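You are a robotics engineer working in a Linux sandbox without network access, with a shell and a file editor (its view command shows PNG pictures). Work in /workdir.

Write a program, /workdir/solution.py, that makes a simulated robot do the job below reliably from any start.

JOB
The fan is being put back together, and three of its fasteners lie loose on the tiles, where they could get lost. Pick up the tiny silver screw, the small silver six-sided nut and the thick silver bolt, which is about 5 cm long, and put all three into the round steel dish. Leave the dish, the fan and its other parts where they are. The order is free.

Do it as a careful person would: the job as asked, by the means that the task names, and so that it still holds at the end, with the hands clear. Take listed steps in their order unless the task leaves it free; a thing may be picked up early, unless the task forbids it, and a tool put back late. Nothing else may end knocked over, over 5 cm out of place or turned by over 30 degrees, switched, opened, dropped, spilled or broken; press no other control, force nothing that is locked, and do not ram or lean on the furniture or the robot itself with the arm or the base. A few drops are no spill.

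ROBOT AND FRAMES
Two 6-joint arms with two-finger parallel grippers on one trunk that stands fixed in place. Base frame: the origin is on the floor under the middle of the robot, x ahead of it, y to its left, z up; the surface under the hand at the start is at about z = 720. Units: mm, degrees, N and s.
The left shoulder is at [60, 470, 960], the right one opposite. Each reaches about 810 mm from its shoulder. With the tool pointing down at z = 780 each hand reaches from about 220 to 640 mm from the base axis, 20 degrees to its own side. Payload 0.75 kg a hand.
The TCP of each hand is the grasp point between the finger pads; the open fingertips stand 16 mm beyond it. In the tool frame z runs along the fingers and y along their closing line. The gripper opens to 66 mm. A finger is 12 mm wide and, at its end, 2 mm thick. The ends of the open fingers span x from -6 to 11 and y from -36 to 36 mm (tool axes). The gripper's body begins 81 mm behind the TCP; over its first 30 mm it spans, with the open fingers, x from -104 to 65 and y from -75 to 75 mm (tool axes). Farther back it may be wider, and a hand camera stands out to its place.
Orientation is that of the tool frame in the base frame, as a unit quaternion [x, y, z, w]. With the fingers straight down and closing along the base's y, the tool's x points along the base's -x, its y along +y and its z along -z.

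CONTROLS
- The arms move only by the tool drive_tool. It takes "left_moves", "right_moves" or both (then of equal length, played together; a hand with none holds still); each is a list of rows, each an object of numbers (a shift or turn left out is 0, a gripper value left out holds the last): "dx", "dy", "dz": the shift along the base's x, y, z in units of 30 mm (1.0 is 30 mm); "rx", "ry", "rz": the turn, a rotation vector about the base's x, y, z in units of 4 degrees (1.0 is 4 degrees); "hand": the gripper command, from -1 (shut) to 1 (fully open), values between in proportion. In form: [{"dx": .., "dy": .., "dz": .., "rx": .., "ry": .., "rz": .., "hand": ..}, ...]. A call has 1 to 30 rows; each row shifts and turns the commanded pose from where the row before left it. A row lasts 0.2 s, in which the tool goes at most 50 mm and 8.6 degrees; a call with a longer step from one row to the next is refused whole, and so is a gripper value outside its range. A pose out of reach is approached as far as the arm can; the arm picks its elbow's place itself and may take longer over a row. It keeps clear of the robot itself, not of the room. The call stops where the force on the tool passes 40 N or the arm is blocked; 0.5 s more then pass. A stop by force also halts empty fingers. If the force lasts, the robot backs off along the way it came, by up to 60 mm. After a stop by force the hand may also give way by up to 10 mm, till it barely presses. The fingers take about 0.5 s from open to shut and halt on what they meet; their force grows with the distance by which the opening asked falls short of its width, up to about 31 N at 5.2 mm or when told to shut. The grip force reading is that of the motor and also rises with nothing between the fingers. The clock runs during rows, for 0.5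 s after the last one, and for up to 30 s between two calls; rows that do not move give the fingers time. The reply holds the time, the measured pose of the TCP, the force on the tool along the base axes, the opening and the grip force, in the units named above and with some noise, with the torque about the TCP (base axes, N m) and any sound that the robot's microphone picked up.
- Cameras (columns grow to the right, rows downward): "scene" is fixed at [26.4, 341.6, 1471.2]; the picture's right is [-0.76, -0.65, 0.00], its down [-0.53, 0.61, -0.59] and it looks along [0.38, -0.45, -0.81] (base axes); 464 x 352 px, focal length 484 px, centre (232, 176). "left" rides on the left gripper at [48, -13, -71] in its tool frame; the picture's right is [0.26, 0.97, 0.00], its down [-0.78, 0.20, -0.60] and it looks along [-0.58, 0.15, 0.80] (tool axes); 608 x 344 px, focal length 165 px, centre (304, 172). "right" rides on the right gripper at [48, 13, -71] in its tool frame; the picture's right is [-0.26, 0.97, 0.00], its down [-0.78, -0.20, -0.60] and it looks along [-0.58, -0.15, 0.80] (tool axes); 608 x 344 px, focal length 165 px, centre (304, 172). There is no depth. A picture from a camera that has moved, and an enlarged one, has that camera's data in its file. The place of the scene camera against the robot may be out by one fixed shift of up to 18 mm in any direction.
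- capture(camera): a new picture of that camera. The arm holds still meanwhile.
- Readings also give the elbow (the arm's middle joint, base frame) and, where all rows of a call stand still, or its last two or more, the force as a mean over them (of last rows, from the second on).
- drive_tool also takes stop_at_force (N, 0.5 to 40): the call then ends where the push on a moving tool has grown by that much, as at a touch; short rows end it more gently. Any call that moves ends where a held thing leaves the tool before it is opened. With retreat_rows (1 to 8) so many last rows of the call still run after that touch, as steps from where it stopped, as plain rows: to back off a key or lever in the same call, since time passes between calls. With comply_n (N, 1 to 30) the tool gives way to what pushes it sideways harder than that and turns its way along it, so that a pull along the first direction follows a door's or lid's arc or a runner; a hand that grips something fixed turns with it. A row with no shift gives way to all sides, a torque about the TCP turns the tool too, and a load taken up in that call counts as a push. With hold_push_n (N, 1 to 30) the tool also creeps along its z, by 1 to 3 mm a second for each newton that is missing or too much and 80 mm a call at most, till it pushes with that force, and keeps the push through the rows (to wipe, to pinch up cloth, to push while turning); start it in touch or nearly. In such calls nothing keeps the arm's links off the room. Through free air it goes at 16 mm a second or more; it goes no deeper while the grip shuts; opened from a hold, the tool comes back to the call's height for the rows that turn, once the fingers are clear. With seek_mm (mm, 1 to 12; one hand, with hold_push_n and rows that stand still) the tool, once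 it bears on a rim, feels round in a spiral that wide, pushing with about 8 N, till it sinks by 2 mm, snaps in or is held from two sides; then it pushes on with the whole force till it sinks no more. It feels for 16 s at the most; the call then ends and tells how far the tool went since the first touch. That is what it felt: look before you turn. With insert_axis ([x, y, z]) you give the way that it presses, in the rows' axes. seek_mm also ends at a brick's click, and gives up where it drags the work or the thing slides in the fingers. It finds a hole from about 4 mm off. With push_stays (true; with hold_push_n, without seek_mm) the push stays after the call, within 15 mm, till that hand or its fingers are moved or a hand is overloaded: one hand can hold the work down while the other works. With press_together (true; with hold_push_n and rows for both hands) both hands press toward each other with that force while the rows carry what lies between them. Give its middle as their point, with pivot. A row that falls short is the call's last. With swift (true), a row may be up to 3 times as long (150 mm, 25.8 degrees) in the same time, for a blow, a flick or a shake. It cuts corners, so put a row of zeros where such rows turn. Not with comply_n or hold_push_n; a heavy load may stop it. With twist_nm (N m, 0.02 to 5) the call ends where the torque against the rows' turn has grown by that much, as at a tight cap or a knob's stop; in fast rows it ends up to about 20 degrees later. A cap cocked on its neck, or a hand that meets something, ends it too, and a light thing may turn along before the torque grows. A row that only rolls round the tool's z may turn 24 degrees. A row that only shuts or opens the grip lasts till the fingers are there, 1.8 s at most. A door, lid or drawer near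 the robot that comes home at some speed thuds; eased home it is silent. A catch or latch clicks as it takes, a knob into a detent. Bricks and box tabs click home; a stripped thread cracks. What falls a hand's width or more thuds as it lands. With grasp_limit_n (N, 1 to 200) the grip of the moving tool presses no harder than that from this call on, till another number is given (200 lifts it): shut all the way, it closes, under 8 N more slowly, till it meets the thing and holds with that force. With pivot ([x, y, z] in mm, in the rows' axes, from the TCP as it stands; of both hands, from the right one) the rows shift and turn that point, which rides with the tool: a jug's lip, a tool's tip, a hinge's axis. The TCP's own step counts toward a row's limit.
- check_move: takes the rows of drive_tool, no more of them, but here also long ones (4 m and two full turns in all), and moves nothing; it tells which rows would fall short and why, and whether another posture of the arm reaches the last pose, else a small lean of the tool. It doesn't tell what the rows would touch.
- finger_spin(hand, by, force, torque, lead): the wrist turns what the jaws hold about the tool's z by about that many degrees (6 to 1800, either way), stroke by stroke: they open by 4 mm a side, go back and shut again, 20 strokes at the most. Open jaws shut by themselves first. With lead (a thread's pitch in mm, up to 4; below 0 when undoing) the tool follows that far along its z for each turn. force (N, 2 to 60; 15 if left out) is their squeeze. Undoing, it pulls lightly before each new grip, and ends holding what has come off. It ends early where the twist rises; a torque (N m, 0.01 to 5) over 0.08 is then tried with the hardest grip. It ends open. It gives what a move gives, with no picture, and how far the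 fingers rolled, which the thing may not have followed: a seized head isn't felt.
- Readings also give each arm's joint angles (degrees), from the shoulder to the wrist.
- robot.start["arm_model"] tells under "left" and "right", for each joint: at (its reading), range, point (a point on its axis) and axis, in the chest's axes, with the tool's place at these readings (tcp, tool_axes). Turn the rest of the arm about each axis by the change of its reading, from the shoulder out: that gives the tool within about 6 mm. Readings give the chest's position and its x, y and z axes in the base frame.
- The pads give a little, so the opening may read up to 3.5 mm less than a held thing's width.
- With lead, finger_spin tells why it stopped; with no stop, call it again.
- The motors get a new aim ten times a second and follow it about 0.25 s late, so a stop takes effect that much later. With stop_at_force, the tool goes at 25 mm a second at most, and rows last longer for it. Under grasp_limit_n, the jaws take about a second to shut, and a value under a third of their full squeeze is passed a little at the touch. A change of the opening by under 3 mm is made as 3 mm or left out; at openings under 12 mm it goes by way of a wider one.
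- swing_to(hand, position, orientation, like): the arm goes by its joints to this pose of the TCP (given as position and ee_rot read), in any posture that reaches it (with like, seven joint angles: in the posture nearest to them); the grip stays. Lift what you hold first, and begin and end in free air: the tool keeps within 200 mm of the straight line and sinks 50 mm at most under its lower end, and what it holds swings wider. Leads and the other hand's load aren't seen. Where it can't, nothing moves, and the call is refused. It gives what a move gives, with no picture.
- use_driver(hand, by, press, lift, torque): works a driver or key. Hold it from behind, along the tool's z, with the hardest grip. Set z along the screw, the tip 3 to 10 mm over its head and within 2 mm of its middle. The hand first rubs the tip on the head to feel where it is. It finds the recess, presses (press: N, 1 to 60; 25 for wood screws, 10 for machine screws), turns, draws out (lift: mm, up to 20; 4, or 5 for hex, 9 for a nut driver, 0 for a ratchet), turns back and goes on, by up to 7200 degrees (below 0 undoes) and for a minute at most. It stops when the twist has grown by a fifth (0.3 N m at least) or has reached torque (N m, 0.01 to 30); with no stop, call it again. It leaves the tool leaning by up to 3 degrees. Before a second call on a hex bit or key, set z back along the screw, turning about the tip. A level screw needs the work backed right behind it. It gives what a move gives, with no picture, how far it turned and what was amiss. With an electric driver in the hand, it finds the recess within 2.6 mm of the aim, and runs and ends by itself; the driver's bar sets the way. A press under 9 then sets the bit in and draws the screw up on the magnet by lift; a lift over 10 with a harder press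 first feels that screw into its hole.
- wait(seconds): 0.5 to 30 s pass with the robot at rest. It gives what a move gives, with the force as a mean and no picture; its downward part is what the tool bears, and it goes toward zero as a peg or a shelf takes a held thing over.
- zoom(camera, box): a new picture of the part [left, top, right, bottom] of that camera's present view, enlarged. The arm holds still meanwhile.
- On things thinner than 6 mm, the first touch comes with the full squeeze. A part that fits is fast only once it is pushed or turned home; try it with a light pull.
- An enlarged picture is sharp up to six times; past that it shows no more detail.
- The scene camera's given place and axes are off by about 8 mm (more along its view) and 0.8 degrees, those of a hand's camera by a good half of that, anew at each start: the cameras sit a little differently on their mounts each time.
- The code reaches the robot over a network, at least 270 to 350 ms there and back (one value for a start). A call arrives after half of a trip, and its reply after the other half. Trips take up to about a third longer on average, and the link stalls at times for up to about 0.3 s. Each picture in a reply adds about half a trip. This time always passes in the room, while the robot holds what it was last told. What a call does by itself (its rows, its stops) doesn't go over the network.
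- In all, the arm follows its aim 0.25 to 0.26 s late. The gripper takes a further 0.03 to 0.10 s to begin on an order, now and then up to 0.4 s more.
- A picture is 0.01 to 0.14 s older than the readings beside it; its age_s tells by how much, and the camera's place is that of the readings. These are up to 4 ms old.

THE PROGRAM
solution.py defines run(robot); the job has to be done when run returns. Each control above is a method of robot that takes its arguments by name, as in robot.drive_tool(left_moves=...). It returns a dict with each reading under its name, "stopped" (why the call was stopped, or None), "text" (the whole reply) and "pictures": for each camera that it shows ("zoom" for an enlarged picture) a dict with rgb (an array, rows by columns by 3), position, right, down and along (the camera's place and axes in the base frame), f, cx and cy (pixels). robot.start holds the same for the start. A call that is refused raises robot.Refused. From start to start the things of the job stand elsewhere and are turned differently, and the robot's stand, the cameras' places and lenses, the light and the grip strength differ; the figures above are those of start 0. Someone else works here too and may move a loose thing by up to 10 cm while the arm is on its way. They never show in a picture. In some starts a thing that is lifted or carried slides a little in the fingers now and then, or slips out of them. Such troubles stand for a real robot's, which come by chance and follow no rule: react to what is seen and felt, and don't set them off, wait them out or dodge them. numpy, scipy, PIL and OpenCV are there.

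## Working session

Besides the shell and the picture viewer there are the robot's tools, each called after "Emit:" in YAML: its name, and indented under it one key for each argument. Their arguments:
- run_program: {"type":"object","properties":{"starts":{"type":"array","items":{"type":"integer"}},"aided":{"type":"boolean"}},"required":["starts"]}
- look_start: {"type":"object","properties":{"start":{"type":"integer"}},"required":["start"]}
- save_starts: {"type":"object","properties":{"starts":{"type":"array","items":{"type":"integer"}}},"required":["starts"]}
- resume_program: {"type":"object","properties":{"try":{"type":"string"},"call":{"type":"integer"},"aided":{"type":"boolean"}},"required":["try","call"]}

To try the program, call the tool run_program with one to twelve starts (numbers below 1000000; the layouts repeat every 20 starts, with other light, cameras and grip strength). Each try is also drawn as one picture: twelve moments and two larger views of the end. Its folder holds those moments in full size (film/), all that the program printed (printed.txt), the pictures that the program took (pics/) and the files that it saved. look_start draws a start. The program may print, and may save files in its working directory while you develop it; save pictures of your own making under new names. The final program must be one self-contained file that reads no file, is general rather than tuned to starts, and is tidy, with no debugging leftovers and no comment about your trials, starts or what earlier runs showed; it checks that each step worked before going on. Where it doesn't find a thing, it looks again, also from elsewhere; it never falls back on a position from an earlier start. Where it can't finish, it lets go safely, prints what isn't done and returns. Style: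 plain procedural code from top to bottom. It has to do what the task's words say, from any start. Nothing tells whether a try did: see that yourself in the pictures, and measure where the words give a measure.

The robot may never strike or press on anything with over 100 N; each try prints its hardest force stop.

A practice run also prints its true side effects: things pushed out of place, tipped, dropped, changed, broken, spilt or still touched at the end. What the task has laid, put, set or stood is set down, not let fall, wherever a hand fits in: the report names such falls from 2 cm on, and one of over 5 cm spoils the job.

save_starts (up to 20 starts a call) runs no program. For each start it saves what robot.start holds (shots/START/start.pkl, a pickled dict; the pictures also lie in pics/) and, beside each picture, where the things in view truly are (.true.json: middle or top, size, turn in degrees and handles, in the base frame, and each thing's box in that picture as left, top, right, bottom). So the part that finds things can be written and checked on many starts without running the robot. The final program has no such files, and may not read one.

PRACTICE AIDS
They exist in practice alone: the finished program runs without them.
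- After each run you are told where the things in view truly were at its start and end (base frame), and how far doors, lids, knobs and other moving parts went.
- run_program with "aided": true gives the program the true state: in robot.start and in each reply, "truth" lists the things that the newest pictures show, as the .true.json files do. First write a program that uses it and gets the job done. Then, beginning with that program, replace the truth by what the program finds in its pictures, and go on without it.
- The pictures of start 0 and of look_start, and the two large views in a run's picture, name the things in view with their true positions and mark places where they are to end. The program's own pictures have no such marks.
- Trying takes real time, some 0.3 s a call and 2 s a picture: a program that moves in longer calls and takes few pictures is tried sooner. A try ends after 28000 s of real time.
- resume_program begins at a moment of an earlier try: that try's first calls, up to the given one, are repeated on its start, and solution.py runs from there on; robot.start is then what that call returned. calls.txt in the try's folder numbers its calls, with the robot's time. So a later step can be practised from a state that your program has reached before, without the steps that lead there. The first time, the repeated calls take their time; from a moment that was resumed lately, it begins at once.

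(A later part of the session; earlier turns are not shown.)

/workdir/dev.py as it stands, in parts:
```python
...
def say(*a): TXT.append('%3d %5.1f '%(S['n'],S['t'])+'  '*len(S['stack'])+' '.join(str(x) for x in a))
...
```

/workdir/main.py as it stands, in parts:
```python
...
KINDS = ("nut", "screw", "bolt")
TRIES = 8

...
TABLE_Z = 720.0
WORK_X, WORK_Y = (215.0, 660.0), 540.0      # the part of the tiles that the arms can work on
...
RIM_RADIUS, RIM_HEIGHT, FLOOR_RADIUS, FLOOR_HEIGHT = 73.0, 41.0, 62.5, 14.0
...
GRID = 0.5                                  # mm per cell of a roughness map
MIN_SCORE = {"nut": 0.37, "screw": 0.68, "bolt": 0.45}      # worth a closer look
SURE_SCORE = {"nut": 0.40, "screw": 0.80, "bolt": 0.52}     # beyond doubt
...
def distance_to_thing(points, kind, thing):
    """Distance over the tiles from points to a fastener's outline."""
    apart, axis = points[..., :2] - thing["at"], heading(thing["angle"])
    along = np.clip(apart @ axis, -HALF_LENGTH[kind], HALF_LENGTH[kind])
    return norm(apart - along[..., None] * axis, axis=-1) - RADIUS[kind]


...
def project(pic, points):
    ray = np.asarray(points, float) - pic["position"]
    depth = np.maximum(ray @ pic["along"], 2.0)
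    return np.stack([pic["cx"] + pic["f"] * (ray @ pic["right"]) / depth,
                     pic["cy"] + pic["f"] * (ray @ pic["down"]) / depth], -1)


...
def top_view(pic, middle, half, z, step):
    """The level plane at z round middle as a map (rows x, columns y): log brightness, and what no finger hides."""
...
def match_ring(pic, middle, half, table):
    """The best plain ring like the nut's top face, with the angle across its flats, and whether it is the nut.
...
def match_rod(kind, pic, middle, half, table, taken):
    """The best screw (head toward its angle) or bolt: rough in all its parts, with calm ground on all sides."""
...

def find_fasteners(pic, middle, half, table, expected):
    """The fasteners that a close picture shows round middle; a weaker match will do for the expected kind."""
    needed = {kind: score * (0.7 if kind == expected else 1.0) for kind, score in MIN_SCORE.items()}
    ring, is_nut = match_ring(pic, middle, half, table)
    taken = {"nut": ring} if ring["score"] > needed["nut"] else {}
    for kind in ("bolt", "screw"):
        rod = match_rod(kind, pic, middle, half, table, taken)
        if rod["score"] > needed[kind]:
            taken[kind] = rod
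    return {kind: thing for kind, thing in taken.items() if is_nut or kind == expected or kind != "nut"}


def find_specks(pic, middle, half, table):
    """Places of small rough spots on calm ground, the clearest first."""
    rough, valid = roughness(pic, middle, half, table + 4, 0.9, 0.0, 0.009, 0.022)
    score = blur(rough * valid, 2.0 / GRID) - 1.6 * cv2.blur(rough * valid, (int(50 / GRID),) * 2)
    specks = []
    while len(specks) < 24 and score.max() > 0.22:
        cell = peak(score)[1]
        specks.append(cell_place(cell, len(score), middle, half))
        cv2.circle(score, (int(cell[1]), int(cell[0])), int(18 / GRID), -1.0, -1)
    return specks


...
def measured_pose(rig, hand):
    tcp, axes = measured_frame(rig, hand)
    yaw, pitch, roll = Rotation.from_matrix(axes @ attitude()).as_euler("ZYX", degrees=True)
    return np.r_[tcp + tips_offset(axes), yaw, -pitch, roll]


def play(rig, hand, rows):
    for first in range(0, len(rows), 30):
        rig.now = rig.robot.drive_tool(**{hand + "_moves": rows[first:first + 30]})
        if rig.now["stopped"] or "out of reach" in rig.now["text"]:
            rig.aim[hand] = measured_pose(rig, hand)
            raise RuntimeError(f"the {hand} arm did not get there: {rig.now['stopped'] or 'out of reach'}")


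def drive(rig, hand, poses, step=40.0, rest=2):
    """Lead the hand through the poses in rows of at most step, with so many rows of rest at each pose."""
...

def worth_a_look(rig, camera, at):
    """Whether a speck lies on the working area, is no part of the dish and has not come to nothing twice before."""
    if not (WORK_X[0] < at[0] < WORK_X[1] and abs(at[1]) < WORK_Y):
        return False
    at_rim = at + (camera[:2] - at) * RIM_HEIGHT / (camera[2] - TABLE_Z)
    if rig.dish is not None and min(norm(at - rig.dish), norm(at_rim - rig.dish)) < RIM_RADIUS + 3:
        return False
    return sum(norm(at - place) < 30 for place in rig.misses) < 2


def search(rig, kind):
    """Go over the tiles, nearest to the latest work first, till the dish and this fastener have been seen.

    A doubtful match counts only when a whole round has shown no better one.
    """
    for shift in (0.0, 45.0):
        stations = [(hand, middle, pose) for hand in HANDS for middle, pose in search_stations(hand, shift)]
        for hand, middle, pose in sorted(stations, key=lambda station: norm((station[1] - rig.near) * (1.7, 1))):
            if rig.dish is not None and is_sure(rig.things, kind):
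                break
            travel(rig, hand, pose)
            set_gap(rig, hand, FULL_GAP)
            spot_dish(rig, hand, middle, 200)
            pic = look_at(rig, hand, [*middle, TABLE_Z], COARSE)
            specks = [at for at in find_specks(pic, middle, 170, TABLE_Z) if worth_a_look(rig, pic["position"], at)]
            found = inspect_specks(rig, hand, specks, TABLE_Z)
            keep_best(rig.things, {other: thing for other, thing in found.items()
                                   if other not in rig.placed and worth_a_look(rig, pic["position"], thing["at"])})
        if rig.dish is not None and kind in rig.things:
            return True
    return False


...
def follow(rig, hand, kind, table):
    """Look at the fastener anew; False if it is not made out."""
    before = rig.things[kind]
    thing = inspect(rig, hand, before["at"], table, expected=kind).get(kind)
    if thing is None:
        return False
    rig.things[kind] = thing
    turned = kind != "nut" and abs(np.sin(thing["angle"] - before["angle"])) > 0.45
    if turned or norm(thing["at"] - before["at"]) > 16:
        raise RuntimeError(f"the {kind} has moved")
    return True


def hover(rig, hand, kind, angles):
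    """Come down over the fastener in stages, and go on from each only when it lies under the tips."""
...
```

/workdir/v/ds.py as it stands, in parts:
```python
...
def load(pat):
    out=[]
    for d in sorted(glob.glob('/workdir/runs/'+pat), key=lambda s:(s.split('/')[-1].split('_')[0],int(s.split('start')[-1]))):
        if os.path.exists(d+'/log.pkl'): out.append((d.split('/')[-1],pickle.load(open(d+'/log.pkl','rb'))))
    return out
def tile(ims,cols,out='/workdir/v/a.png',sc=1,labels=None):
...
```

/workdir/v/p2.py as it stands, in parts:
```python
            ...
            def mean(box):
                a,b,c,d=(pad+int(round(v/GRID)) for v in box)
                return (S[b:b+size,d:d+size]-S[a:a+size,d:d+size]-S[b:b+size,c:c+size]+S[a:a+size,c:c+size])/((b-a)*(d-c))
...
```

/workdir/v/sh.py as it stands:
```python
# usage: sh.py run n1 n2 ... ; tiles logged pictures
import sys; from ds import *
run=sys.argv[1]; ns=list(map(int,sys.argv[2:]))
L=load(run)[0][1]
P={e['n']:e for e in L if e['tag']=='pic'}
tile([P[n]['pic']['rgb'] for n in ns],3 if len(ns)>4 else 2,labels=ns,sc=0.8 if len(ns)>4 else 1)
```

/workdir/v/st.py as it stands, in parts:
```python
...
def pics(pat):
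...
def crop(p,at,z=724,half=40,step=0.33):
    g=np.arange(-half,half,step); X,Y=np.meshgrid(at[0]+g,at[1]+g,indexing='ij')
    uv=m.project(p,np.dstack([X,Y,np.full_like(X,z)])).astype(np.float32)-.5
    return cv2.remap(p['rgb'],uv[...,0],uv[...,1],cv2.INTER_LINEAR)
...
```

```bash
cd /workdir; grep -v "z aim\|find_specks\|match_dish\|spot_dish" runs/010_start103/trace.txt | grep -B32 -A30 "PRINT the fingers missed" | cut -c1-170
```

```text
101 135.8 > hover (left, screw, [-2.  0.  0.])
102 140.1   approach (left, [401.9 154.3 815.   -2.    0.    0. ]) -> None err [ 3.7 -3.2  3.1  0.1  0.6 -0.4] 
103 140.1   find_fasteners (pic, [404.9 154.2], 50, 720.00, screw) -> {screw:0.94@[404.6 154. ]/180}  
103 140.1   miss (left, screw) -> [4.1 2.7]  
104 143.9   approach (left, [401.6 154.  780.   -2.    0.    0. ]) -> None err [-3.2  4.8 -3.3  0.1 -0.1  0.1] 
105 143.9   find_fasteners (pic, [404.6 154. ], 50, 720.00, screw) -> {screw:0.99@[404.5 155.2]/176}  
105 143.9   miss (left, screw) -> [3.2 3.2]  
106 147.7   approach (left, [401.5 155.4 740.   -2.    0.    0. ]) -> None err [ 0.9 -1.3  0.2  0.1 -0.   0. ] 
107 147.7   find_fasteners (pic, [404.5 155.2], 50, 720.00, screw) -> {screw:0.95@[403.7 155.5]/180}  
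107 147.7   miss (left, screw) -> [1.7 1.3]  
107 147.7 > pinch (left, screw, [-2.  0.  0.])
107 147.7   > touch_down (left, 720.00)
117 159.0   touch_down  -> 720.25  
118 159.0   find_fasteners (pic, [403.7 155.5], 50, 720.25, screw) -> {screw:0.73@[403.5 156.2]/176}  
118 159.0   miss (left, screw) -> [2.4 3.8]  
119 163.5   approach (left, [400.5 156.4 740.2  -2.    0.    0. ]) -> None err [-0.8 -0.7 -1.3 -0.1  0.1  0. ] 
119 163.5   > touch_down (left, 720.00)
129 173.8   touch_down  -> 720.45  
130 173.8   find_fasteners (pic, [403.5 156.2], 50, 720.45, screw) -> {screw:0.85@[402.8 156. ]/0}  
130 173.8   miss (left, screw) -> [5.8 0.9]  
131 178.5   approach (left, [405.8 156.  740.4  -2.    0.    0. ]) -> None err [-0.2 -0.8  2.  -0.1  0.2 -0.1] 
131 178.5   > touch_down (left, 720.00)
140 187.9   touch_down  -> 720.35  
141 187.9   find_fasteners (pic, [402.8 156. ], 50, 720.35, screw) -> {screw:0.88@[403.1 155.3]/186}  
141 187.9   miss (left, screw) -> [5.5 0.3]  
142 192.4   approach (left, [400.1 155.  740.3  -2.    0.    0. ]) -> None err [ 0.   1.5 -1.5 -0.1 -0.   0.1] 
142 192.4   > touch_down (left, 720.00)
151 201.7   touch_down  -> 720.26  
152 201.7   find_fasteners (pic, [403.1 155.3], 50, 720.26, screw) -> {screw:0.86@[403.9 156.5]/-4}  
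152 201.7   miss (left, screw) -> [6.3 1.1]  
153 206.1   approach (left, [406.9 156.3 740.3  -2.    0.    0. ]) -> None err [ 0.2  0.3 -0.3  0.1 -0.   0.1] 
153 206.1   !! pinch the fingers missed the screw
153 206.1 PRINT the fingers missed the screw
153 206.1 > search (screw)
153 206.1 search  -> True  
153 206.1 > confirm (left, screw)
153 206.1   plan_grasp (left, screw) -> [ -4. -10.   0.]  
155 210.1   travel (left, [403.9 156.5 830.   -4.  -10.    0. ]) -> None  
155 210.1   set_gap (left, 22.00) -> None gap 22.2 
156 210.1   find_fasteners (pic, [403.9 156.5], 50, 720.00, None) -> {screw:1.00@[405.2 154.3]/182}  
157 210.1   plan_grasp (left, screw) -> [  2. -10.   0.]  
157 210.1 confirm  -> [  2. -10.   0.]  
157 210.1 > hover (left, screw, [  2. -10.   0.])
158 215.0   approach (left, [402.2 154.1 815.    2.  -10.    0. ]) -> None err [ 4.9 -3.4  2.1  0.2  0.7 -0.4] 
159 215.0   find_fasteners (pic, [405.2 154.3], 50, 720.00, screw) -> {screw:1.00@[405.5 154. ]/180}  
159 215.0   miss (left, screw) -> [4.5 3.4]  
160 218.9   approach (left, [402.5 154.  780.    2.  -10.    0. ]) -> None err [-1.6  1.7 -0.7  0.2  0.6 -0.3] 
161 218.9   find_fasteners (pic, [405.5 154. ], 50, 720.00, screw) -> {screw:0.99@[404.7 155.3]/180}  
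161 218.9   miss (left, screw) -> [0.8 0.4]  
162 222.8   approach (left, [401.7 155.3 740.    2.  -10.    0. ]) -> None err [-2.6  2.7 -0.9  0.2  0.4 -0. ] 
163 222.8   find_fasteners (pic, [404.7 155.3], 50, 720.00, screw) -> {screw:0.83@[405.1 156.5]/174}  
163 222.8   miss (left, screw) -> [2.9 1.3]  
163 222.8 > pinch (left, screw, [  2. -10.   0.])
163 222.8   > touch_down (left, 720.00)
173 234.2   touch_down  -> 719.89  
174 234.2   find_fasteners (pic, [405.1 156.5], 50, 719.89, screw) -> {screw:0.93@[404.3 155.7]/178}  
174 234.2   miss (left, screw) -> [2.2 0.4]  
175 238.7   approach (left, [401.3 155.9 739.9   2.  -10.    0. ]) -> None err [ 0.2 -2.1  0.4  0.2  0.2 -0.2] 
175 238.7   > touch_down (left, 720.00)
185 249.2   touch_down  -> 719.82  
186 249.2   find_fasteners (pic, [404.3 155.7], 50, 719.82, screw) -> {screw:0.76@[404.1 155.5]/176}  
186 249.2   miss (left, screw) -> [1.1 2.5]  
187 251.7   set_gap (left, 0.00) -> None gap 5.0 
```

```bash
cd /workdir/v; cat > e9.py <<'E'
from st import *
seq={}
rows=[]
for pat in ('009_*','010_*'):
  for e in pics(pat):
    for name,a,r in e.get('calls',[]):
        ctx=e['stack'][0] if e['stack'] else '-'
        if name=='find_fasteners' and 'screw' in r and ctx in('confirm','hover','pinch'):
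            seq.setdefault(e['run'],[]).append('%s%d'%(ctx[0],np.degrees(r['screw']['angle'])%360))
        if name=='find_specks' and ctx=='search':
            p=e['pic']; grey=p['rgb'].mean(2)
            g,seen=m.top_view(p,a[0],a[1],724,2.0); g=np.exp(g)-25
            for at in r:
                gg,ss=m.top_view(p,at,20,720,1.0)
                b=np.exp(np.median(gg[ss>0]))-25 if ss.any() else -1
                true=[k for k in('nut','screw','bolt') if k in e['T'] and e['T'][k][2]<730 and np.linalg.norm(at-e['T'][k][:2])<(30 if k=='bolt' else 18)]
                rows.append((true[0] if true else 'edge' if 215<at[0]<290 else 'other',b,b/np.percentile(g[seen>0],75),e['run'],e['n'],at))
for k,v in seq.items(): print(k,' '.join(v))
for c in('nut','screw','bolt','edge','other'):
    v=np.array([r[2] for r in rows if r[0]==c]); print(c,len(v),np.percentile(v,[0,1,5,25,50,75,90,95]).round(2).tolist())
print(sorted([(round(r[2],2),r[0],r[3],r[4]) for r in rows if r[0] in('nut','screw','bolt')])[:8])
E
python3 e9.py; python3 sh.py 010_start107 114 140 177 178 334 335
```

```text
009_start11 c180 h180 h180 h174 p176
009_start12 c180 h180 h180 h180 h186 p182
009_start13 c169 h171 h178 h180 h171 p165
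009_start14 c180 h180 h180 h174 p186
009_start15 c180 h176 h176 c172 h180 h180 h172 p186
009_start16 c180 h180 h178 h180 h180 p0 p178 p180
009_start17 c174 h180 h180 h176 p165 p180 p188
009_start18 c180 h180 h180 h178 p0 p180 p191
009_start19 c180 h180 h180 h178 p180
009_start22 c180 h180 h180 h180 p176
009_start25 c180 h180 h186 h180 p186
009_start26 c172 h180 h180 h171 h178 p186
010_start100 c180 h180 h180 h174 p180 p191
010_start101 c184 h167 h0 h167 h169 p174 c180 h172 h180 h176 p178
010_start102 c180 h180 h180 h180 p191
010_start103 c178 h180 h176 h180 p176 p0 p186 p356 c182 h180 h180 h174 p178 p176
010_start104 c180 h180 h176 h180 p180
010_start105 c180 h180 h180 h180 p193
010_start106 c178 h180 h174 h178 h180 p180
010_start107 c180 h180 h180 h178 h180 p188 p188
010_start108 c180 h180 h180 h180 p184
010_start109 c178 h180 h186 h176 p188
010_start110 c174 h180 h173 h187 h172 p176 p176 p186
010_start111 c171 h169 h169 h174 p167
nut 21 [0.7, 0.7, 0.72, 0.93, 0.94, 0.95, 0.98, 0.98]
screw 20 [0.83, 0.83, 0.83, 0.86, 0.94, 0.97, 0.98, 1.0]
bolt 93 [0.76, 0.79, 0.91, 0.96, 0.99, 1.01, 1.11, 1.15]
edge 516 [0.08, 0.1, 0.13, 0.32, 0.42, 0.55, 0.69, 0.81]
other 1060 [0.15, 0.35, 0.4, 0.52, 0.72, 0.92, 1.02, 1.17]
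[(np.float32(0.7), 'nut', '010_start109', 28), (np.float32(0.72), 'nut', '010_start100', 30), (np.float32(0.76), 'bolt', '010_start104', 151), (np.float32(0.8), 'bolt', '010_start104', 19), (np.float32(0.82), 'bolt', '010_start104', 151), (np.float32(0.83), 'screw', '009_start18', 18), (np.float32(0.83), 'screw', '010_start110', 21), (np.float32(0.84), 'screw', '009_start19', 25)]
```

View /workdir/v/a.png

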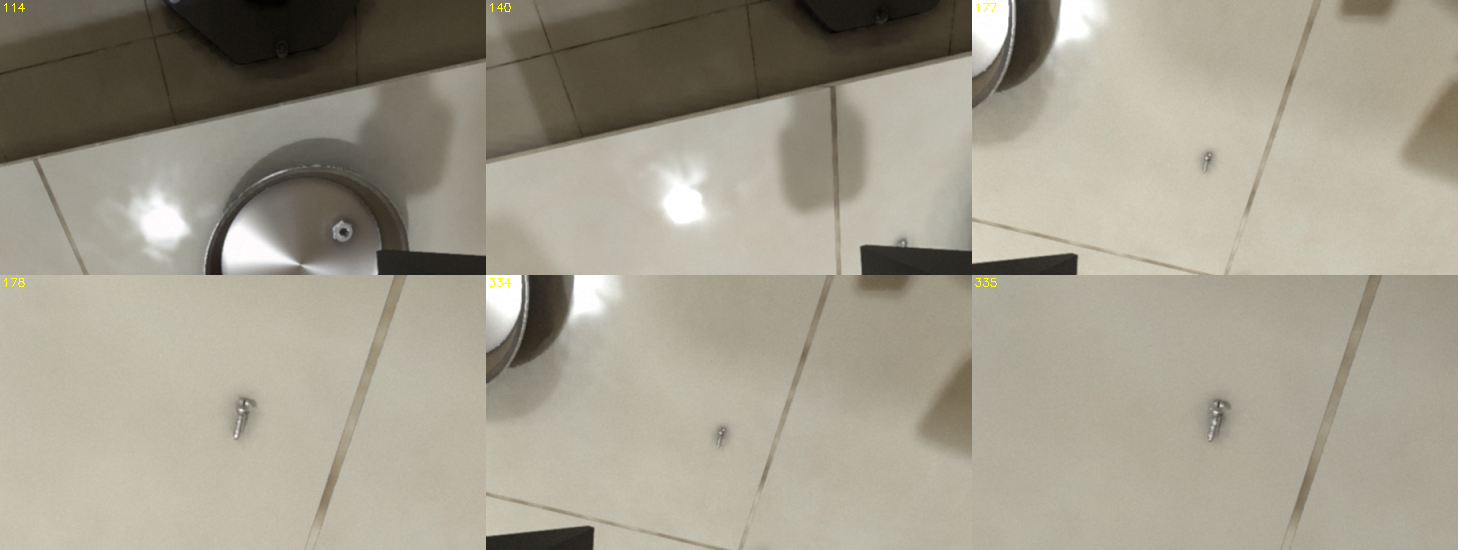

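```bash
cd /workdir; python3 - <<'E'
s=open('main.py').read()
def rep(a,b):
    global s
    assert s.count(a)==1,(s.count(a),a)
    s=s.replace(a,b)
rep('"screw": 0.68, "bolt": 0.45}','"screw": 0.62, "bolt": 0.45}')
rep('TRIES = 8','TRIES = 10')
rep('''def worth_a_look(rig, camera, at):
    """Whether a speck lies on the working area, is no part of the dish and has not come to nothing twice before."""
    if not (WORK_X[0] < at[0] < WORK_X[1] and abs(at[1]) < WORK_Y):
        return False
    at_rim = at + (camera[:2] - at) * RIM_HEIGHT / (camera[2] - TABLE_Z)
''','''def worth_a_look(rig, pic, at):
    """Whether a speck lies in reach on bright tiles, is no part of the dish and has not come to nothing twice."""
    if not (WORK_X[0] < at[0] < WORK_X[1] and abs(at[1]) < WORK_Y):
        return False
    if np.median(top_view(pic, at, 20, TABLE_Z, 2.0)[0]) < np.log(0.45 * np.percentile(pic["rgb"], 75) + 25):
        return False
    at_rim = at + (pic["position"][:2] - at) * RIM_HEIGHT / (pic["position"][2] - TABLE_Z)
''')
rep('worth_a_look(rig, pic["position"], at)]','worth_a_look(rig, pic, at)]')
rep('worth_a_look(rig, pic["position"], thing["at"])','worth_a_look(rig, pic, thing["at"])')
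rep('''        raise RuntimeError(f"the {kind} has moved")
    return True
''','''        raise RuntimeError(f"the {kind} has moved")
    if np.cos(thing["angle"] - before["angle"]) < 0:    # head and tail are told apart best from high above
        thing["angle"] += np.pi
    return True
''')
open('main.py','w').write(s)
E
cd v; cat > e10.py <<'E'
from st import *
from types import SimpleNamespace as NS
rig=NS(dish=None,misses=[])
out={}
for pat in ('009_*','010_*'):
  coarse=None
  for e in pics(pat):
    for name,a,r in e.get('calls',[]):
        ctx=e['stack'][0] if e['stack'] else '-'
        if ctx!='search': continue
        if name=='find_specks': coarse=e['pic']
        if name=='find_fasteners':
            for k,t in r.items():
                ok=k in e['T'] and np.linalg.norm(t['at']-e['T'][k][:2])<45
                out.setdefault((k,bool(ok),bool(m.worth_a_look(rig,coarse,t['at']))),[]).append((int(t['score']*100),e['run'][9:],e['n'],t['at'].round().astype(int).tolist()))
for k in sorted(out): print(k,len(out[k]),sorted(out[k],reverse=True)[:14] if k[1]!=k[2] else '')
# what moved, and gaps while carrying
for pat in ('008_*','009_*','010_*'):
  for n,L in load(pat):
    first={};mv={}; gaps=[]
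    for e in L:
        if e['tag']=='pic':
            for k,v in e['T'].items():
                if v[2]<730 or k=='dish':
                    first.setdefault(k,v); d=np.linalg.norm(v[:2]-first[k][:2])
                    if d>8: mv[k]=int(d)
        elif e['stack']==['put_in_dish']: gaps.append(e['rep'][e['hand']+'_finger_gap'])
    print(n,mv,gaps)
E
python3 e10.py
```

```text
('bolt', True, True) 47 
('nut', False, True) 1 [(42, '101', 23, [385, -167])]
('nut', True, False) 1 [(64, '13', 7, [353, 280])]
('nut', True, True) 29 
('screw', False, False) 82 
('screw', False, True) 5 [(70, '107', 317, [406, -216]), (69, '19', 49, [365, -393]), (68, '17', 42, [509, -135]), (68, '16', 9, [288, 166]), (68, '103', 32, [282, -71])]
('screw', True, True) 43 
008_start1 {} [12.0, 12.0, 6.3, 6.3]
008_start2 {} [5.6, 5.6]
008_start3 {'nut': 93} [12.0, 12.0, 6.4, 6.4]
008_start4 {} [12.2, 12.2, 5.0, 5.0, 6.3, 6.3]
008_start5 {} [5.1, 5.1, 6.3, 6.3]
008_start6 {} [5.1, 5.1, 6.3, 6.3]
008_start7 {} [12.2, 12.2, 6.3, 6.3]
008_start8 {} [12.0, 12.0, 5.5, 5.5]
008_start9 {'nut': 71} [12.2, 12.2, 6.2, 6.2]
008_start10 {} [12.2]
009_start11 {} [12.2, 12.2, 12.2, 5.4, 5.4, 5.4, 6.4, 6.4, 6.4]
009_start12 {} [12.2, 12.2, 12.2, 5.3, 5.3, 5.3, 6.3, 6.3, 6.3]
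009_start13 {} [12.2, 12.2, 12.2, 12.2, 5.5, 5.5, 5.5, 6.3, 6.3]
009_start14 {} [12.0, 12.0, 12.0, 5.5, 5.5, 6.2, 6.2, 6.2]
009_start15 {} [12.1, 12.1, 12.1, 5.3, 5.3, 6.2, 6.2]
009_start16 {} [12.1, 12.1, 5.6, 5.6, 6.3, 6.3]
009_start17 {} [12.2, 12.2, 5.8, 5.8, 6.5, 6.1, 6.1]
009_start18 {} [12.2, 12.2, 12.2, 5.5, 5.5, 6.3, 6.3, 6.3]
009_start19 {} [12.2, 12.2, 12.2, 5.5, 5.5, 5.5, 6.3, 6.3, 6.3, 6.3]
009_start22 {'nut': 64} [12.2, 12.2, 5.3, 5.3, 5.3, 6.3, 6.3]
009_start25 {'nut': 63} [12.2, 12.2, 12.2, 5.5, 5.5, 5.5, 6.3, 6.3]
009_start26 {} [12.3, 12.3, 12.3, 5.3, 5.3, 5.3, 6.2, 6.2]
010_start100 {} [12.3, 12.3, 12.3, 5.7, 5.4, 5.4, 6.3, 6.3, 6.3]
010_start101 {} [12.1, 12.1, 5.4, 5.4, 6.2, 6.2, 6.2]
010_start102 {} [12.2, 12.2, 5.4, 5.4, 5.4, 6.2, 6.2, 6.2, 6.2]
010_start103 {} [12.0, 12.0, 12.0, 5.0, 5.0, 5.0, 6.2, 6.2, 6.2, 6.2]
010_start104 {} [12.0, 12.0, 5.6, 5.6, 5.6, 6.4, 6.4, 6.4]
010_start105 {} [12.1, 12.1, 5.3, 5.3, 6.2, 6.2]
010_start106 {} [12.2, 12.2, 12.0, 5.5, 5.5, 5.5, 6.3, 6.3]
010_start107 {} [12.0, 12.0, 12.0, 5.5, 5.5, 6.3, 6.3, 6.3]
010_start108 {} [12.2, 12.2, 5.5, 5.5, 5.5, 6.3, 6.3]
010_start109 {} [12.2, 12.2, 5.4, 5.4, 6.5, 6.5, 6.5]
010_start110 {} [12.0, 12.0, 5.5, 5.5, 5.5, 6.2, 6.2, 6.2]
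010_start111 {} [12.0, 12.0, 12.0, 5.5, 5.5, 5.5, 6.2, 6.2, 6.2]
```

```bash
cd /workdir/v; python3 - <<'E'
from st import *
ims=[];lab=[]
for run,ns in (('009_start13',(6,7)),('010_start101',(23,))):
    for e in pics(run):
        if e['n'] in ns:
            p=e['pic']; im=p['rgb'].copy()
            for c in e.get('calls',[]):
                if c[0]=='find_fasteners':
                    for k,t in c[2].items():
                        cv2.circle(im,tuple(m.project(p,[*t['at'],726]).astype(int).tolist()),32,(255,0,0),1)
            if e['n']==6: cv2.circle(im,tuple(m.project(p,[353,280,726]).astype(int).tolist()),32,(255,0,0),1)
            ims.append(im); lab.append('%s %d'%(run,e['n']))
            print(run,e['n'],[ (c[0],c[2]) for c in e.get('calls',[])])
tile(ims,2,labels=lab,sc=1)
E
```

```text
009_start13 6 [('find_specks', [array([350.8, 279.8]), array([299.8,  92.2]), array([365.8,  90.2]), array([414.8,  25.2]), array([333.2,  98.2]), array([402.2, -27.2]), array([406.2,  51.8]), array([304.2, 213.8]), array([385.2,  78.8]), array([250.8, 148.2]), array([246.2,  72.8]), array([261.8,  63.2]), array([253.2,  47.2]), array([238.2, 111.2]), array([274.2,  76.2]), array([241.8,  90.2]), array([384.8, -46.2]), array([259.2, 180.2]), array([272.8, -37.8]), array([232.2, 137.2]), array([234.8, 162.8]), array([265.2, 218.2]), array([265.8, 271.8]), array([385.2,  52.8])])]
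009_start13 7 [('find_fasteners', {'nut': {'score': 0.6404559598602916, 'at': array([352.5, 280. ]), 'angle': np.float32(0.21056645)}})]
010_start101 23 [('find_fasteners', {'nut': {'score': 0.4208835864002229, 'at': array([ 384.9, -167.1]), 'angle': np.float32(0.45315745)}})]
```

View /workdir/v/a.png

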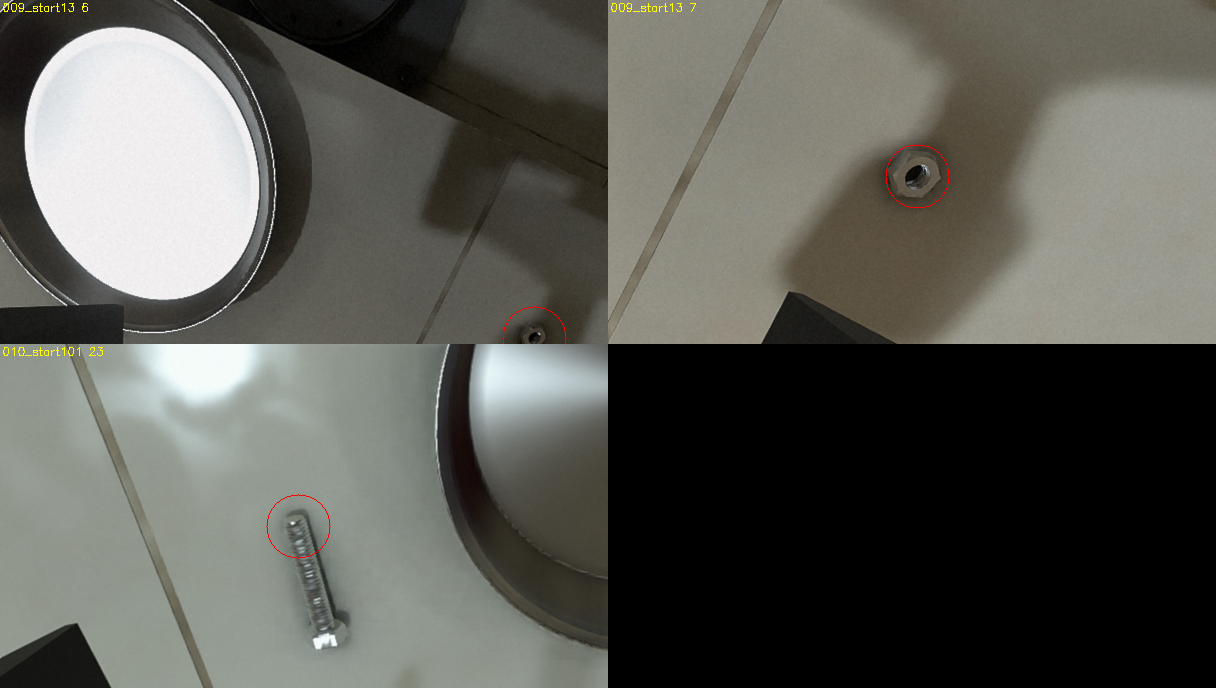

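```bash
cd /workdir; python3 - <<'E'
s=open('main.py').read()
def rep(a,b):
    global s
    assert s.count(a)==1,(s.count(a),a)
    s=s.replace(a,b)
rep('np.log(0.45 * np.percentile(pic["rgb"], 75) + 25)','np.log(0.5 * np.median(pic["rgb"]) + 25)')
a=s.index('def find_fasteners'); b=s.index('def find_specks')
s=s[:a]+'''def find_fasteners(pic, middle, half, table, expected):
    """The fasteners that a close picture shows round middle; a weaker match will do for the expected kind."""
    needed = {kind: score * (0.7 if kind == expected else 1.0) for kind, score in MIN_SCORE.items()}
    ring, is_nut = match_ring(pic, middle, half, table)
    bolt = match_rod("bolt", pic, middle, half, table, {})
    found = {kind: thing for kind, thing in (("nut", ring), ("bolt", bolt)) if thing["score"] > needed[kind]}
    if len(found) == 2 and distance_to_thing(ring["at"], "bolt", bolt) < 1:
        del found["nut" if ring["score"] < bolt["score"] else "bolt"]
    screw = match_rod("screw", pic, middle, half, table, found)
    if screw["score"] > needed["screw"]:
        found["screw"] = screw
    return {kind: thing for kind, thing in found.items() if kind != "nut" or is_nut or kind == expected}


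'''+s[b:]
open('main.py','w').write(s)
E
cd v; python3 e10.py | head -8; cat > e11.py <<'E'
import os; os.environ['OMP_NUM_THREADS']='1'
from st import *
import glob,multiprocessing as mp,pickle
cv2.setNumThreads(1)
def job(run):
    out=[]
    for e in pics(run):
        for name,a,r in e.get('calls',[]):
            if name=='find_fasteners':
                ctx=e['stack'][0] if e['stack'] else '-'
                out.append((run,e['n'],ctx,a[3],{k:v[:2] for k,v in e['T'].items()},r,m.find_fasteners(e['pic'],*a)))
    return out
runs=[os.path.basename(p) for pat in sys.argv[1:] for p in sorted(glob.glob('/workdir/runs/'+pat))]
with mp.Pool(2) as P: R=sum(P.map(job,runs,1),[])
pickle.dump(R,open('e11.pkl','wb'))
sc={}
for run,n,ctx,ex,T,old,new in R:
    for k,t in new.items():
        ok=k in T and np.linalg.norm(t['at']-T[k])<(45 if ctx=='search' else 25)
        if not ok and not (k=='screw' and t['at'][0]<270): sc.setdefault((ctx,k),[]).append((int(t['score']*100),run[9:],n))
        if ok and k not in old: sc.setdefault(('gained',k),[]).append((int(t['score']*100),run[9:],n))
    for k,t in old.items():
        ok=k in T and np.linalg.norm(t['at']-T[k])<(45 if ctx=='search' else 25)
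        if ok and k not in new: sc.setdefault(('lost',k),[]).append((int(t['score']*100),run[9:],n))
for k in sorted(sc): print(k,len(sc[k]),sorted(sc[k],reverse=True)[:15])
E
time python3 e11.py '009_*' '010_*'
```

```text
('bolt', True, True) 47 
('nut', False, True) 1 [(42, '101', 23, [385, -167])]
('nut', True, True) 30 
('screw', False, False) 77 
('screw', False, True) 10 [(89, '16', 14, [227, 145]), (89, '104', 26, [235, -142]), (88, '104', 25, [235, -142]), (83, '104', 20, [234, -142]), (73, '16', 8, [227, 144]), (70, '107', 317, [406, -216]), (69, '19', 49, [365, -393]), (68, '17', 42, [509, -135]), (68, '16', 9, [288, 166]), (68, '103', 32, [282, -71])]
('screw', True, True) 43 
008_start1 {} [12.0, 12.0, 6.3, 6.3]
008_start2 {} [5.6, 5.6]
('gained', 'bolt') 4 [(58, '105', 43), (57, '107', 170), (56, '101', 23), (48, '101', 30)]
('gained', 'nut') 2 [(47, '18', 36), (44, '18', 28)]
('gained', 'screw') 3 [(66, '102', 117), (65, '14', 153), (64, '104', 137)]
('look_into_dish', 'bolt') 1 [(46, '101', 184)]
('look_into_dish', 'screw') 25 [(78, '101', 184), (75, '18', 257), (73, '18', 185), (71, '104', 140), (69, '12', 230), (69, '110', 155), (68, '110', 207), (68, '103', 274), (67, '19', 113), (66, '13', 240), (65, '11', 203), (65, '11', 201), (64, '19', 170), (64, '111', 206), (64, '111', 204)]
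('pinch', 'screw') 1 [(64, '100', 54)]
('search', 'screw') 14 [(84, '104', 21), (70, '107', 317), (69, '19', 49), (68, '17', 42), (68, '16', 9), (68, '103', 32), (67, '16', 13), (65, '107', 254), (65, '101', 59), (64, '25', 32), (64, '16', 63), (63, '17', 43), (62, '101', 54), (62, '101', 51)]
real	8m41.520s
user	13m45.394s
sys	2m25.820s
```

```bash
cd /workdir; sed -i 's|    if np.median(top_view(pic, at, 20, TABLE_Z, 2.0)\[0\]) < np.log(0.5 \* np.median(pic\["rgb"\]) + 25):|    tiles = np.percentile(pic["rgb"] * (pic["rgb"] < GLARE), 75)\n    if np.median(top_view(pic, at, 20, TABLE_Z, 2.0)[0]) < np.log(0.45 * tiles + 25):|; s|^GRID = 0.5 .*|&\nGLARE = 215                                 # brighter pixels show a lamp'"'"'s reflection|' main.py; grep -n GLARE main.py; cd v; python3 e10.py | head -7; python3 - <<'E'
from st import *
import pickle
R=pickle.load(open('e11.pkl','rb'))
sel=[]
for run,n,ctx,ex,T,old,new in R:
    t=new.get('screw')
    if t and not('screw' in T and np.linalg.norm(t['at']-T['screw'])<25) and t['at'][0]>270-100*(ctx!='search') and t['score']>0.66: sel.append((t['score'],run,n,t,ctx,T))
sel.sort(key=lambda s:-s[0]); ims=[];lab=[]
for sc,run,n,t,ctx,T in sel[:16]:
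    for e in pics(run):
        if e['n']==n: ims.append(crop(e['pic'],t['at'],737 if ctx!='search' else 724)); lab.append('%s %d %.2f r%d'%(run[9:],n,sc,np.linalg.norm(t['at']-T['dish'])))
tile(ims,6,labels=lab,sc=1)
E
```

```text
43:GLARE = 215                                 # brighter pixels show a lamp's reflection
495:    tiles = np.percentile(pic["rgb"] * (pic["rgb"] < GLARE), 75)
('bolt', True, True) 47 
('nut', False, True) 1 [(42, '101', 23, [385, -167])]
('nut', True, True) 30 
('screw', False, False) 82 
('screw', False, True) 5 [(70, '107', 317, [406, -216]), (69, '19', 49, [365, -393]), (68, '17', 42, [509, -135]), (68, '16', 9, [288, 166]), (68, '103', 32, [282, -71])]
('screw', True, True) 43 
008_start1 {} [12.0, 12.0, 6.3, 6.3]
```

View /workdir/v/a.png

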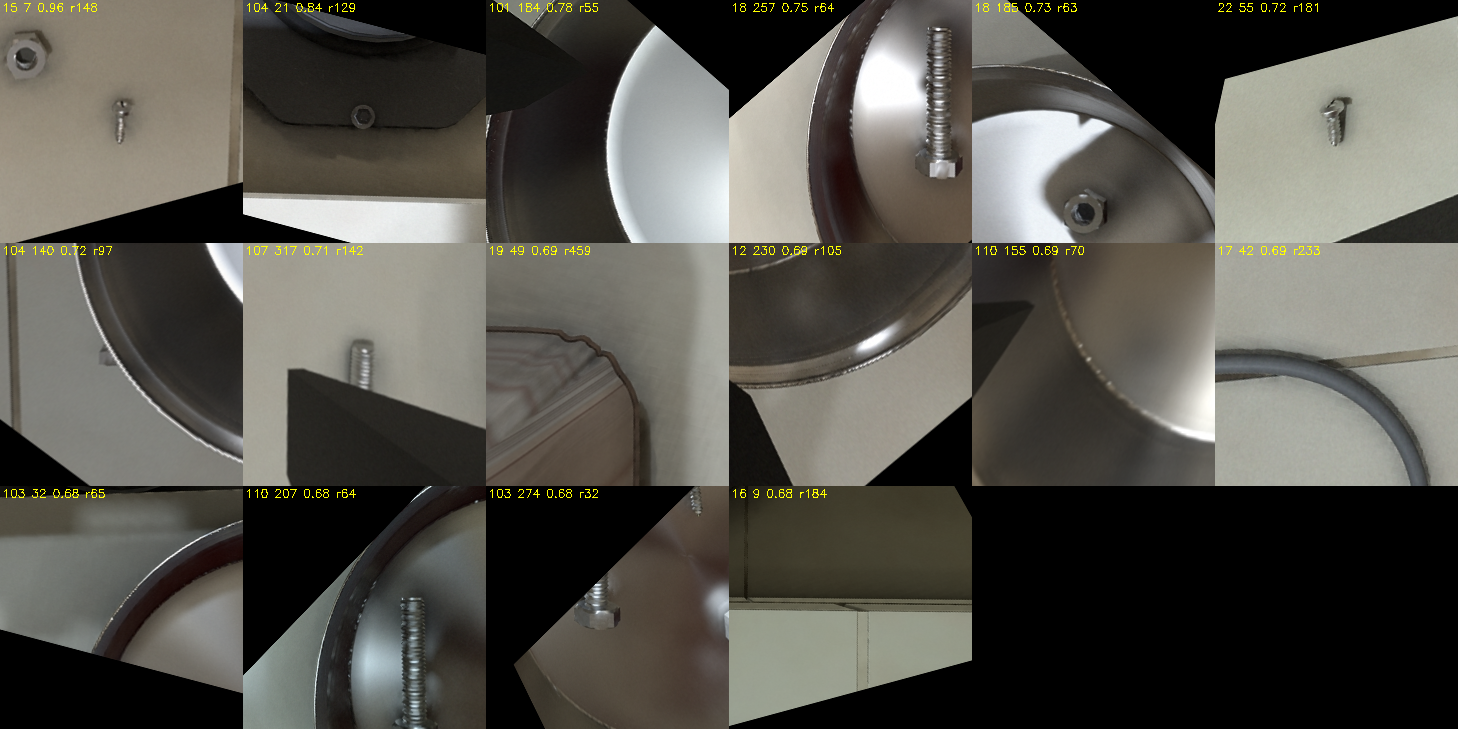

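```bash
cd /workdir; cat >> dev.py <<'E'

import os
if os.path.exists('/workdir/v/drop.flag'):
    _carry=m.carry; DONE={}
    def carry(rig,hand,kind,pose,step):
        DONE[kind]=DONE.get(kind,0)+1
        mode=(int(abs(rig.robot.start['left_position'][0])*10)+m.KINDS.index(kind))%3
        if DONE[kind]==(1 if mode==0 else 2):
            frac={0:0.6,1:0.35,2:0.7}[mode]
            m.drive(rig,hand,[rig.aim[hand]+frac*(pose-rig.aim[hand])],step,rest=0)
            say('DROP',kind,mode,m.measured_pose(rig,hand))
            m.play(rig,hand,[{'hand':-0.3},{},{},{'hand':-1.0},{}])
        return _carry(rig,hand,kind,pose,step)
    m.carry=carry
E
touch v/drop.flag
```

```text
(no output)
```

Emit:
run_program:
  starts: [112,113,114,115,116,117,118,119]
  aided: true

```text
start 112: the program ran to its end; ended at 845 s after 625 calls; force stops 0; side effects: plate screw was let fall 5 cm into its place; picture: runs/011_start112/film.png
truly, at the start (base frame, mm): plate screw middle [405.0, 110.0, 722.0], turned -90.0 degrees; steel parts dish middle [324.0, -28.0, 741.0], turned 31.0 degrees; pivot nut middle [518.0, 153.0, 723.0], turned -79.0 degrees; pivot bolt middle [363.0, -200.0, 725.0], turned -90.0 degrees; speed knob middle [576.0, 0.0, 737.0], turned -50.0 degrees; cross-head screwdriver middle [725.0, -194.0, 733.0], turned 93.0 degrees; swing cord toggle middle [661.0, -250.0, 725.0], turned -98.0 degrees; mains cord middle [700.0, -230.0, 731.0]; front guard middle [793.0, 79.0, 930.0], turned 18.0 degrees; fan rotor middle [815.0, 78.0, 899.0], turned to 0.0 degrees (shut 0.0, open 360.0)
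truly, at the end (base frame, mm): plate screw middle [350.0, 56.0, 741.0], turned -26.0 degrees; steel parts dish middle [313.0, 59.0, 741.0], turned 35.0 degrees; pivot nut middle [520.0, 172.0, 727.0], turned 46.0 degrees; pivot bolt middle [288.0, 42.0, 740.0], turned -61.0 degrees
truly, parts that move: fan rotor turns from 0 (shut) to 360 (open) degrees: 0 at the start, 0 to 0 on the way, 0 at the end; swivel neck turns from -40 (shut) to 40 (open) degrees: -24.6 at the start, -24.6 to -24.6 on the way, -24.6 at the end
the nut slipped out
the nut is not where it was seen
the nut is not where it was seen
the screw slipped out
the bolt slipped out
Not done: the nut isn't seen in the dish.
The screw is in the dish.
The bolt is in the dish.

start 113: the program ran to its end; ended at 777 s after 569 calls; force stops 0; side effects: pivot nut was dropped, not set down; pivot nut was let fall 7 cm into its place; picture: runs/011_start113/film.png
truly, at the start (base frame, mm): steel parts dish middle [314.0, 15.0, 741.0], turned -148.0 degrees; pivot nut middle [314.0, 265.0, 723.0], turned -73.0 degrees; pivot bolt middle [363.0, -150.0, 725.0], turned -90.0 degrees; speed knob middle [576.0, 50.0, 737.0], turned -50.0 degrees; front guard middle [793.0, 129.0, 930.0], turned 18.0 degrees; cross-head screwdriver middle [725.0, -144.0, 733.0], turned 93.0 degrees; fan rotor middle [815.0, 128.0, 899.0], turned to 0.0 degrees (shut 0.0, open 360.0)
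truly, at the end (base frame, mm): plate screw middle [337.0, 25.0, 737.0], turned 167.0 degrees; steel parts dish middle [314.0, 15.0, 741.0], turned -148.0 degrees; pivot nut middle [336.0, 131.0, 726.0], turned 160.0 degrees; pivot bolt middle [289.0, -19.0, 740.0], turned -94.0 degrees
truly, parts that move: fan rotor turns from 0 (shut) to 360 (open) degrees: 0 at the start, 0 to 0 on the way, 0 at the end
the nut slipped out
the screw slipped out
the bolt slipped out
Not done: the nut isn't seen in the dish.
The screw is in the dish.
The bolt is in the dish.

start 114: the program ran to its end; ended at 624 s after 457 calls; force stops 0; side effects: none; picture: runs/011_start114/film.png
truly, at the start (base frame, mm): steel parts dish middle [365.0, 21.0, 741.0], turned -14.0 degrees; pivot nut middle [398.0, 294.0, 723.0], turned -117.0 degrees; pivot bolt middle [363.0, -150.0, 725.0], turned -90.0 degrees; speed knob middle [576.0, 50.0, 737.0], turned -50.0 degrees
truly, at the end (base frame, mm): plate screw middle [346.0, 12.0, 737.0], turned -86.0 degrees; steel parts dish middle [365.0, 21.0, 741.0], turned -14.0 degrees; pivot nut middle [385.0, 40.0, 737.0], turned -122.0 degrees; pivot bolt middle [374.0, -12.0, 739.0], turned 94.0 degrees
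truly, parts that move: fan rotor turns from 0 (shut) to 360 (open) degrees: 0 at the start, 0 to 0 on the way, 0 at the end
the nut went out of sight
the nut is not where it was seen
the nut slipped out
the screw slipped out
the bolt slipped out
The nut is in the dish.
The screw is in the dish.
The bolt is in the dish.

start 115: the program ran to its end; ended at 652 s after 461 calls; force stops 0; side effects: none; picture: runs/011_start115/film.png
truly, at the start (base frame, mm): plate screw middle [405.0, 160.0, 722.0], turned -90.0 degrees; steel parts dish middle [320.0, 4.0, 741.0], turned -112.0 degrees; pivot nut middle [382.0, 127.0, 723.0], turned -25.0 degrees; pivot bolt middle [363.0, -150.0, 725.0], turned -90.0 degrees; cross-head screwdriver middle [725.0, -144.0, 733.0], turned 93.0 degrees; speed knob middle [576.0, 50.0, 737.0], turned -50.0 degrees; mains cord middle [700.0, -180.0, 731.0]
truly, at the end (base frame, mm): plate screw middle [384.0, -31.0, 737.0], turned 140.0 degrees; steel parts dish middle [362.0, -39.0, 741.0], turned -105.0 degrees; pivot nut middle [333.0, -24.0, 737.0], turned -23.0 degrees; pivot bolt middle [358.0, -72.0, 739.0], turned -93.0 degrees
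truly, parts that move: fan rotor turns from 0 (shut) to 360 (open) degrees: 0 at the start, 0 to 0 on the way, 0 at the end
the nut slipped out
the screw slipped out
the bolt slipped out
the bolt went out of sight
The nut is in the dish.
The screw is in the dish.
The bolt is in the dish.

start 116: the program ran to its end; ended at 596 s after 443 calls; force stops 0; side effects: none; picture: runs/011_start116/film.png
truly, at the start (base frame, mm): steel parts dish middle [374.0, 3.0, 741.0], turned 96.0 degrees; pivot nut middle [563.0, 190.0, 723.0], turned -141.0 degrees; pivot bolt middle [413.0, -200.0, 725.0], turned -90.0 degrees; speed knob middle [626.0, 0.0, 737.0], turned -50.0 degrees
truly, at the end (base frame, mm): plate screw middle [341.0, 5.0, 737.0], turned -91.0 degrees; steel parts dish middle [374.0, 3.0, 741.0], turned 97.0 degrees; pivot nut middle [387.0, 27.0, 737.0], turned -120.0 degrees; pivot bolt middle [374.0, -27.0, 740.0], turned -91.0 degrees
truly, parts that move: fan rotor turns from 0 (shut) to 360 (open) degrees: 0 at the start, 0 to 0 on the way, 0 at the end
the nut slipped out
the screw slipped out
the bolt slipped out
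The nut is in the dish.
The screw is in the dish.
The bolt is in the dish.

start 117: the program ran to its end; ended at 553 s after 413 calls; force stops 0; side effects: plate screw was dropped, not set down; plate screw was let fall 6 cm into its place; picture: runs/011_start117/film.png
truly, at the start (base frame, mm): steel parts dish middle [306.0, -20.0, 741.0], turned -52.0 degrees; pivot nut middle [316.0, 278.0, 723.0], turned -4.0 degrees; pivot bolt middle [363.0, -150.0, 725.0], turned -90.0 degrees; front guard middle [793.0, 129.0, 930.0], turned 18.0 degrees; speed knob middle [576.0, 50.0, 737.0], turned -50.0 degrees
truly, at the end (base frame, mm): plate screw middle [316.0, -1.0, 737.0], turned -46.0 degrees; steel parts dish middle [306.0, -20.0, 741.0], turned -52.0 degrees; pivot nut middle [322.0, -10.0, 737.0], turned 60.0 degrees; pivot bolt middle [286.0, -50.0, 740.0], turned -96.0 degrees
truly, parts that move: fan rotor turns from 0 (shut) to 360 (open) degrees: 0 at the start, 0 to 0 on the way, 0 at the end
the nut slipped out
the screw slipped out
the bolt slipped out
the bolt went out of sight
The nut is in the dish.
The screw is in the dish.
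The bolt is in the dish.

start 118: the program ran to its end; ended at 539 s after 412 calls; force stops 0; side effects: pivot nut was dropped, not set down; pivot nut was let fall 6 cm into its place; picture: runs/011_start118/film.png
truly, at the start (base frame, mm): steel parts dish middle [382.0, -3.0, 741.0], turned 113.0 degrees; pivot nut middle [458.0, 163.0, 723.0], turned -127.0 degrees; pivot bolt middle [363.0, -150.0, 725.0], turned -90.0 degrees; front guard middle [793.0, 129.0, 930.0], turned 18.0 degrees; speed knob middle [576.0, 50.0, 737.0], turned -50.0 degrees; fan rotor middle [815.0, 128.0, 899.0], turned to 0.0 degrees (shut 0.0, open 360.0); cross-head screwdriver middle [725.0, -144.0, 733.0], turned 93.0 degrees
truly, at the end (base frame, mm): plate screw middle [345.0, 4.0, 737.0], turned -96.0 degrees; steel parts dish middle [382.0, -3.0, 741.0], turned 113.0 degrees; pivot nut middle [386.0, 49.0, 737.0], turned 56.0 degrees; pivot bolt middle [381.0, -32.0, 740.0], turned -94.0 degrees
truly, parts that move: fan rotor turns from 0 (shut) to 360 (open) degrees: 0 at the start, 0 to 0 on the way, 0 at the end
the nut went out of sight
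the nut is not where it was seen
the nut slipped out
the screw slipped out
the bolt slipped out
The nut is in the dish.
The screw is in the dish.
The bolt is in the dish.

start 119: the program ran to its end; ended at 678 s after 510 calls; force stops 0; side effects: pivot nut was dropped, not set down; pivot nut was let fall 7 cm into its place; picture: runs/011_start119/film.png
truly, at the start (base frame, mm): steel parts dish middle [330.0, 65.0, 741.0], turned 17.0 degrees; pivot nut middle [480.0, 322.0, 723.0], turned 168.0 degrees; pivot bolt middle [363.0, -100.0, 725.0], turned -90.0 degrees
truly, at the end (base frame, mm): plate screw middle [359.0, 69.0, 737.0], turned -91.0 degrees; steel parts dish middle [330.0, 65.0, 741.0], turned 17.0 degrees; pivot nut middle [429.0, 131.0, 726.0], turned -13.0 degrees; pivot bolt middle [301.0, 39.0, 740.0], turned -60.0 degrees; speed knob middle [576.0, 100.0, 737.0], turned -50.0 degrees
truly, parts that move: fan rotor turns from 0 (shut) to 360 (open) degrees: 0 at the start, 0 to 0 on the way, 0 at the end
the nut slipped out
the screw slipped out
the bolt slipped out
Not done: the nut isn't seen in the dish.
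The screw is in the dish.
The bolt is in the dish.
```

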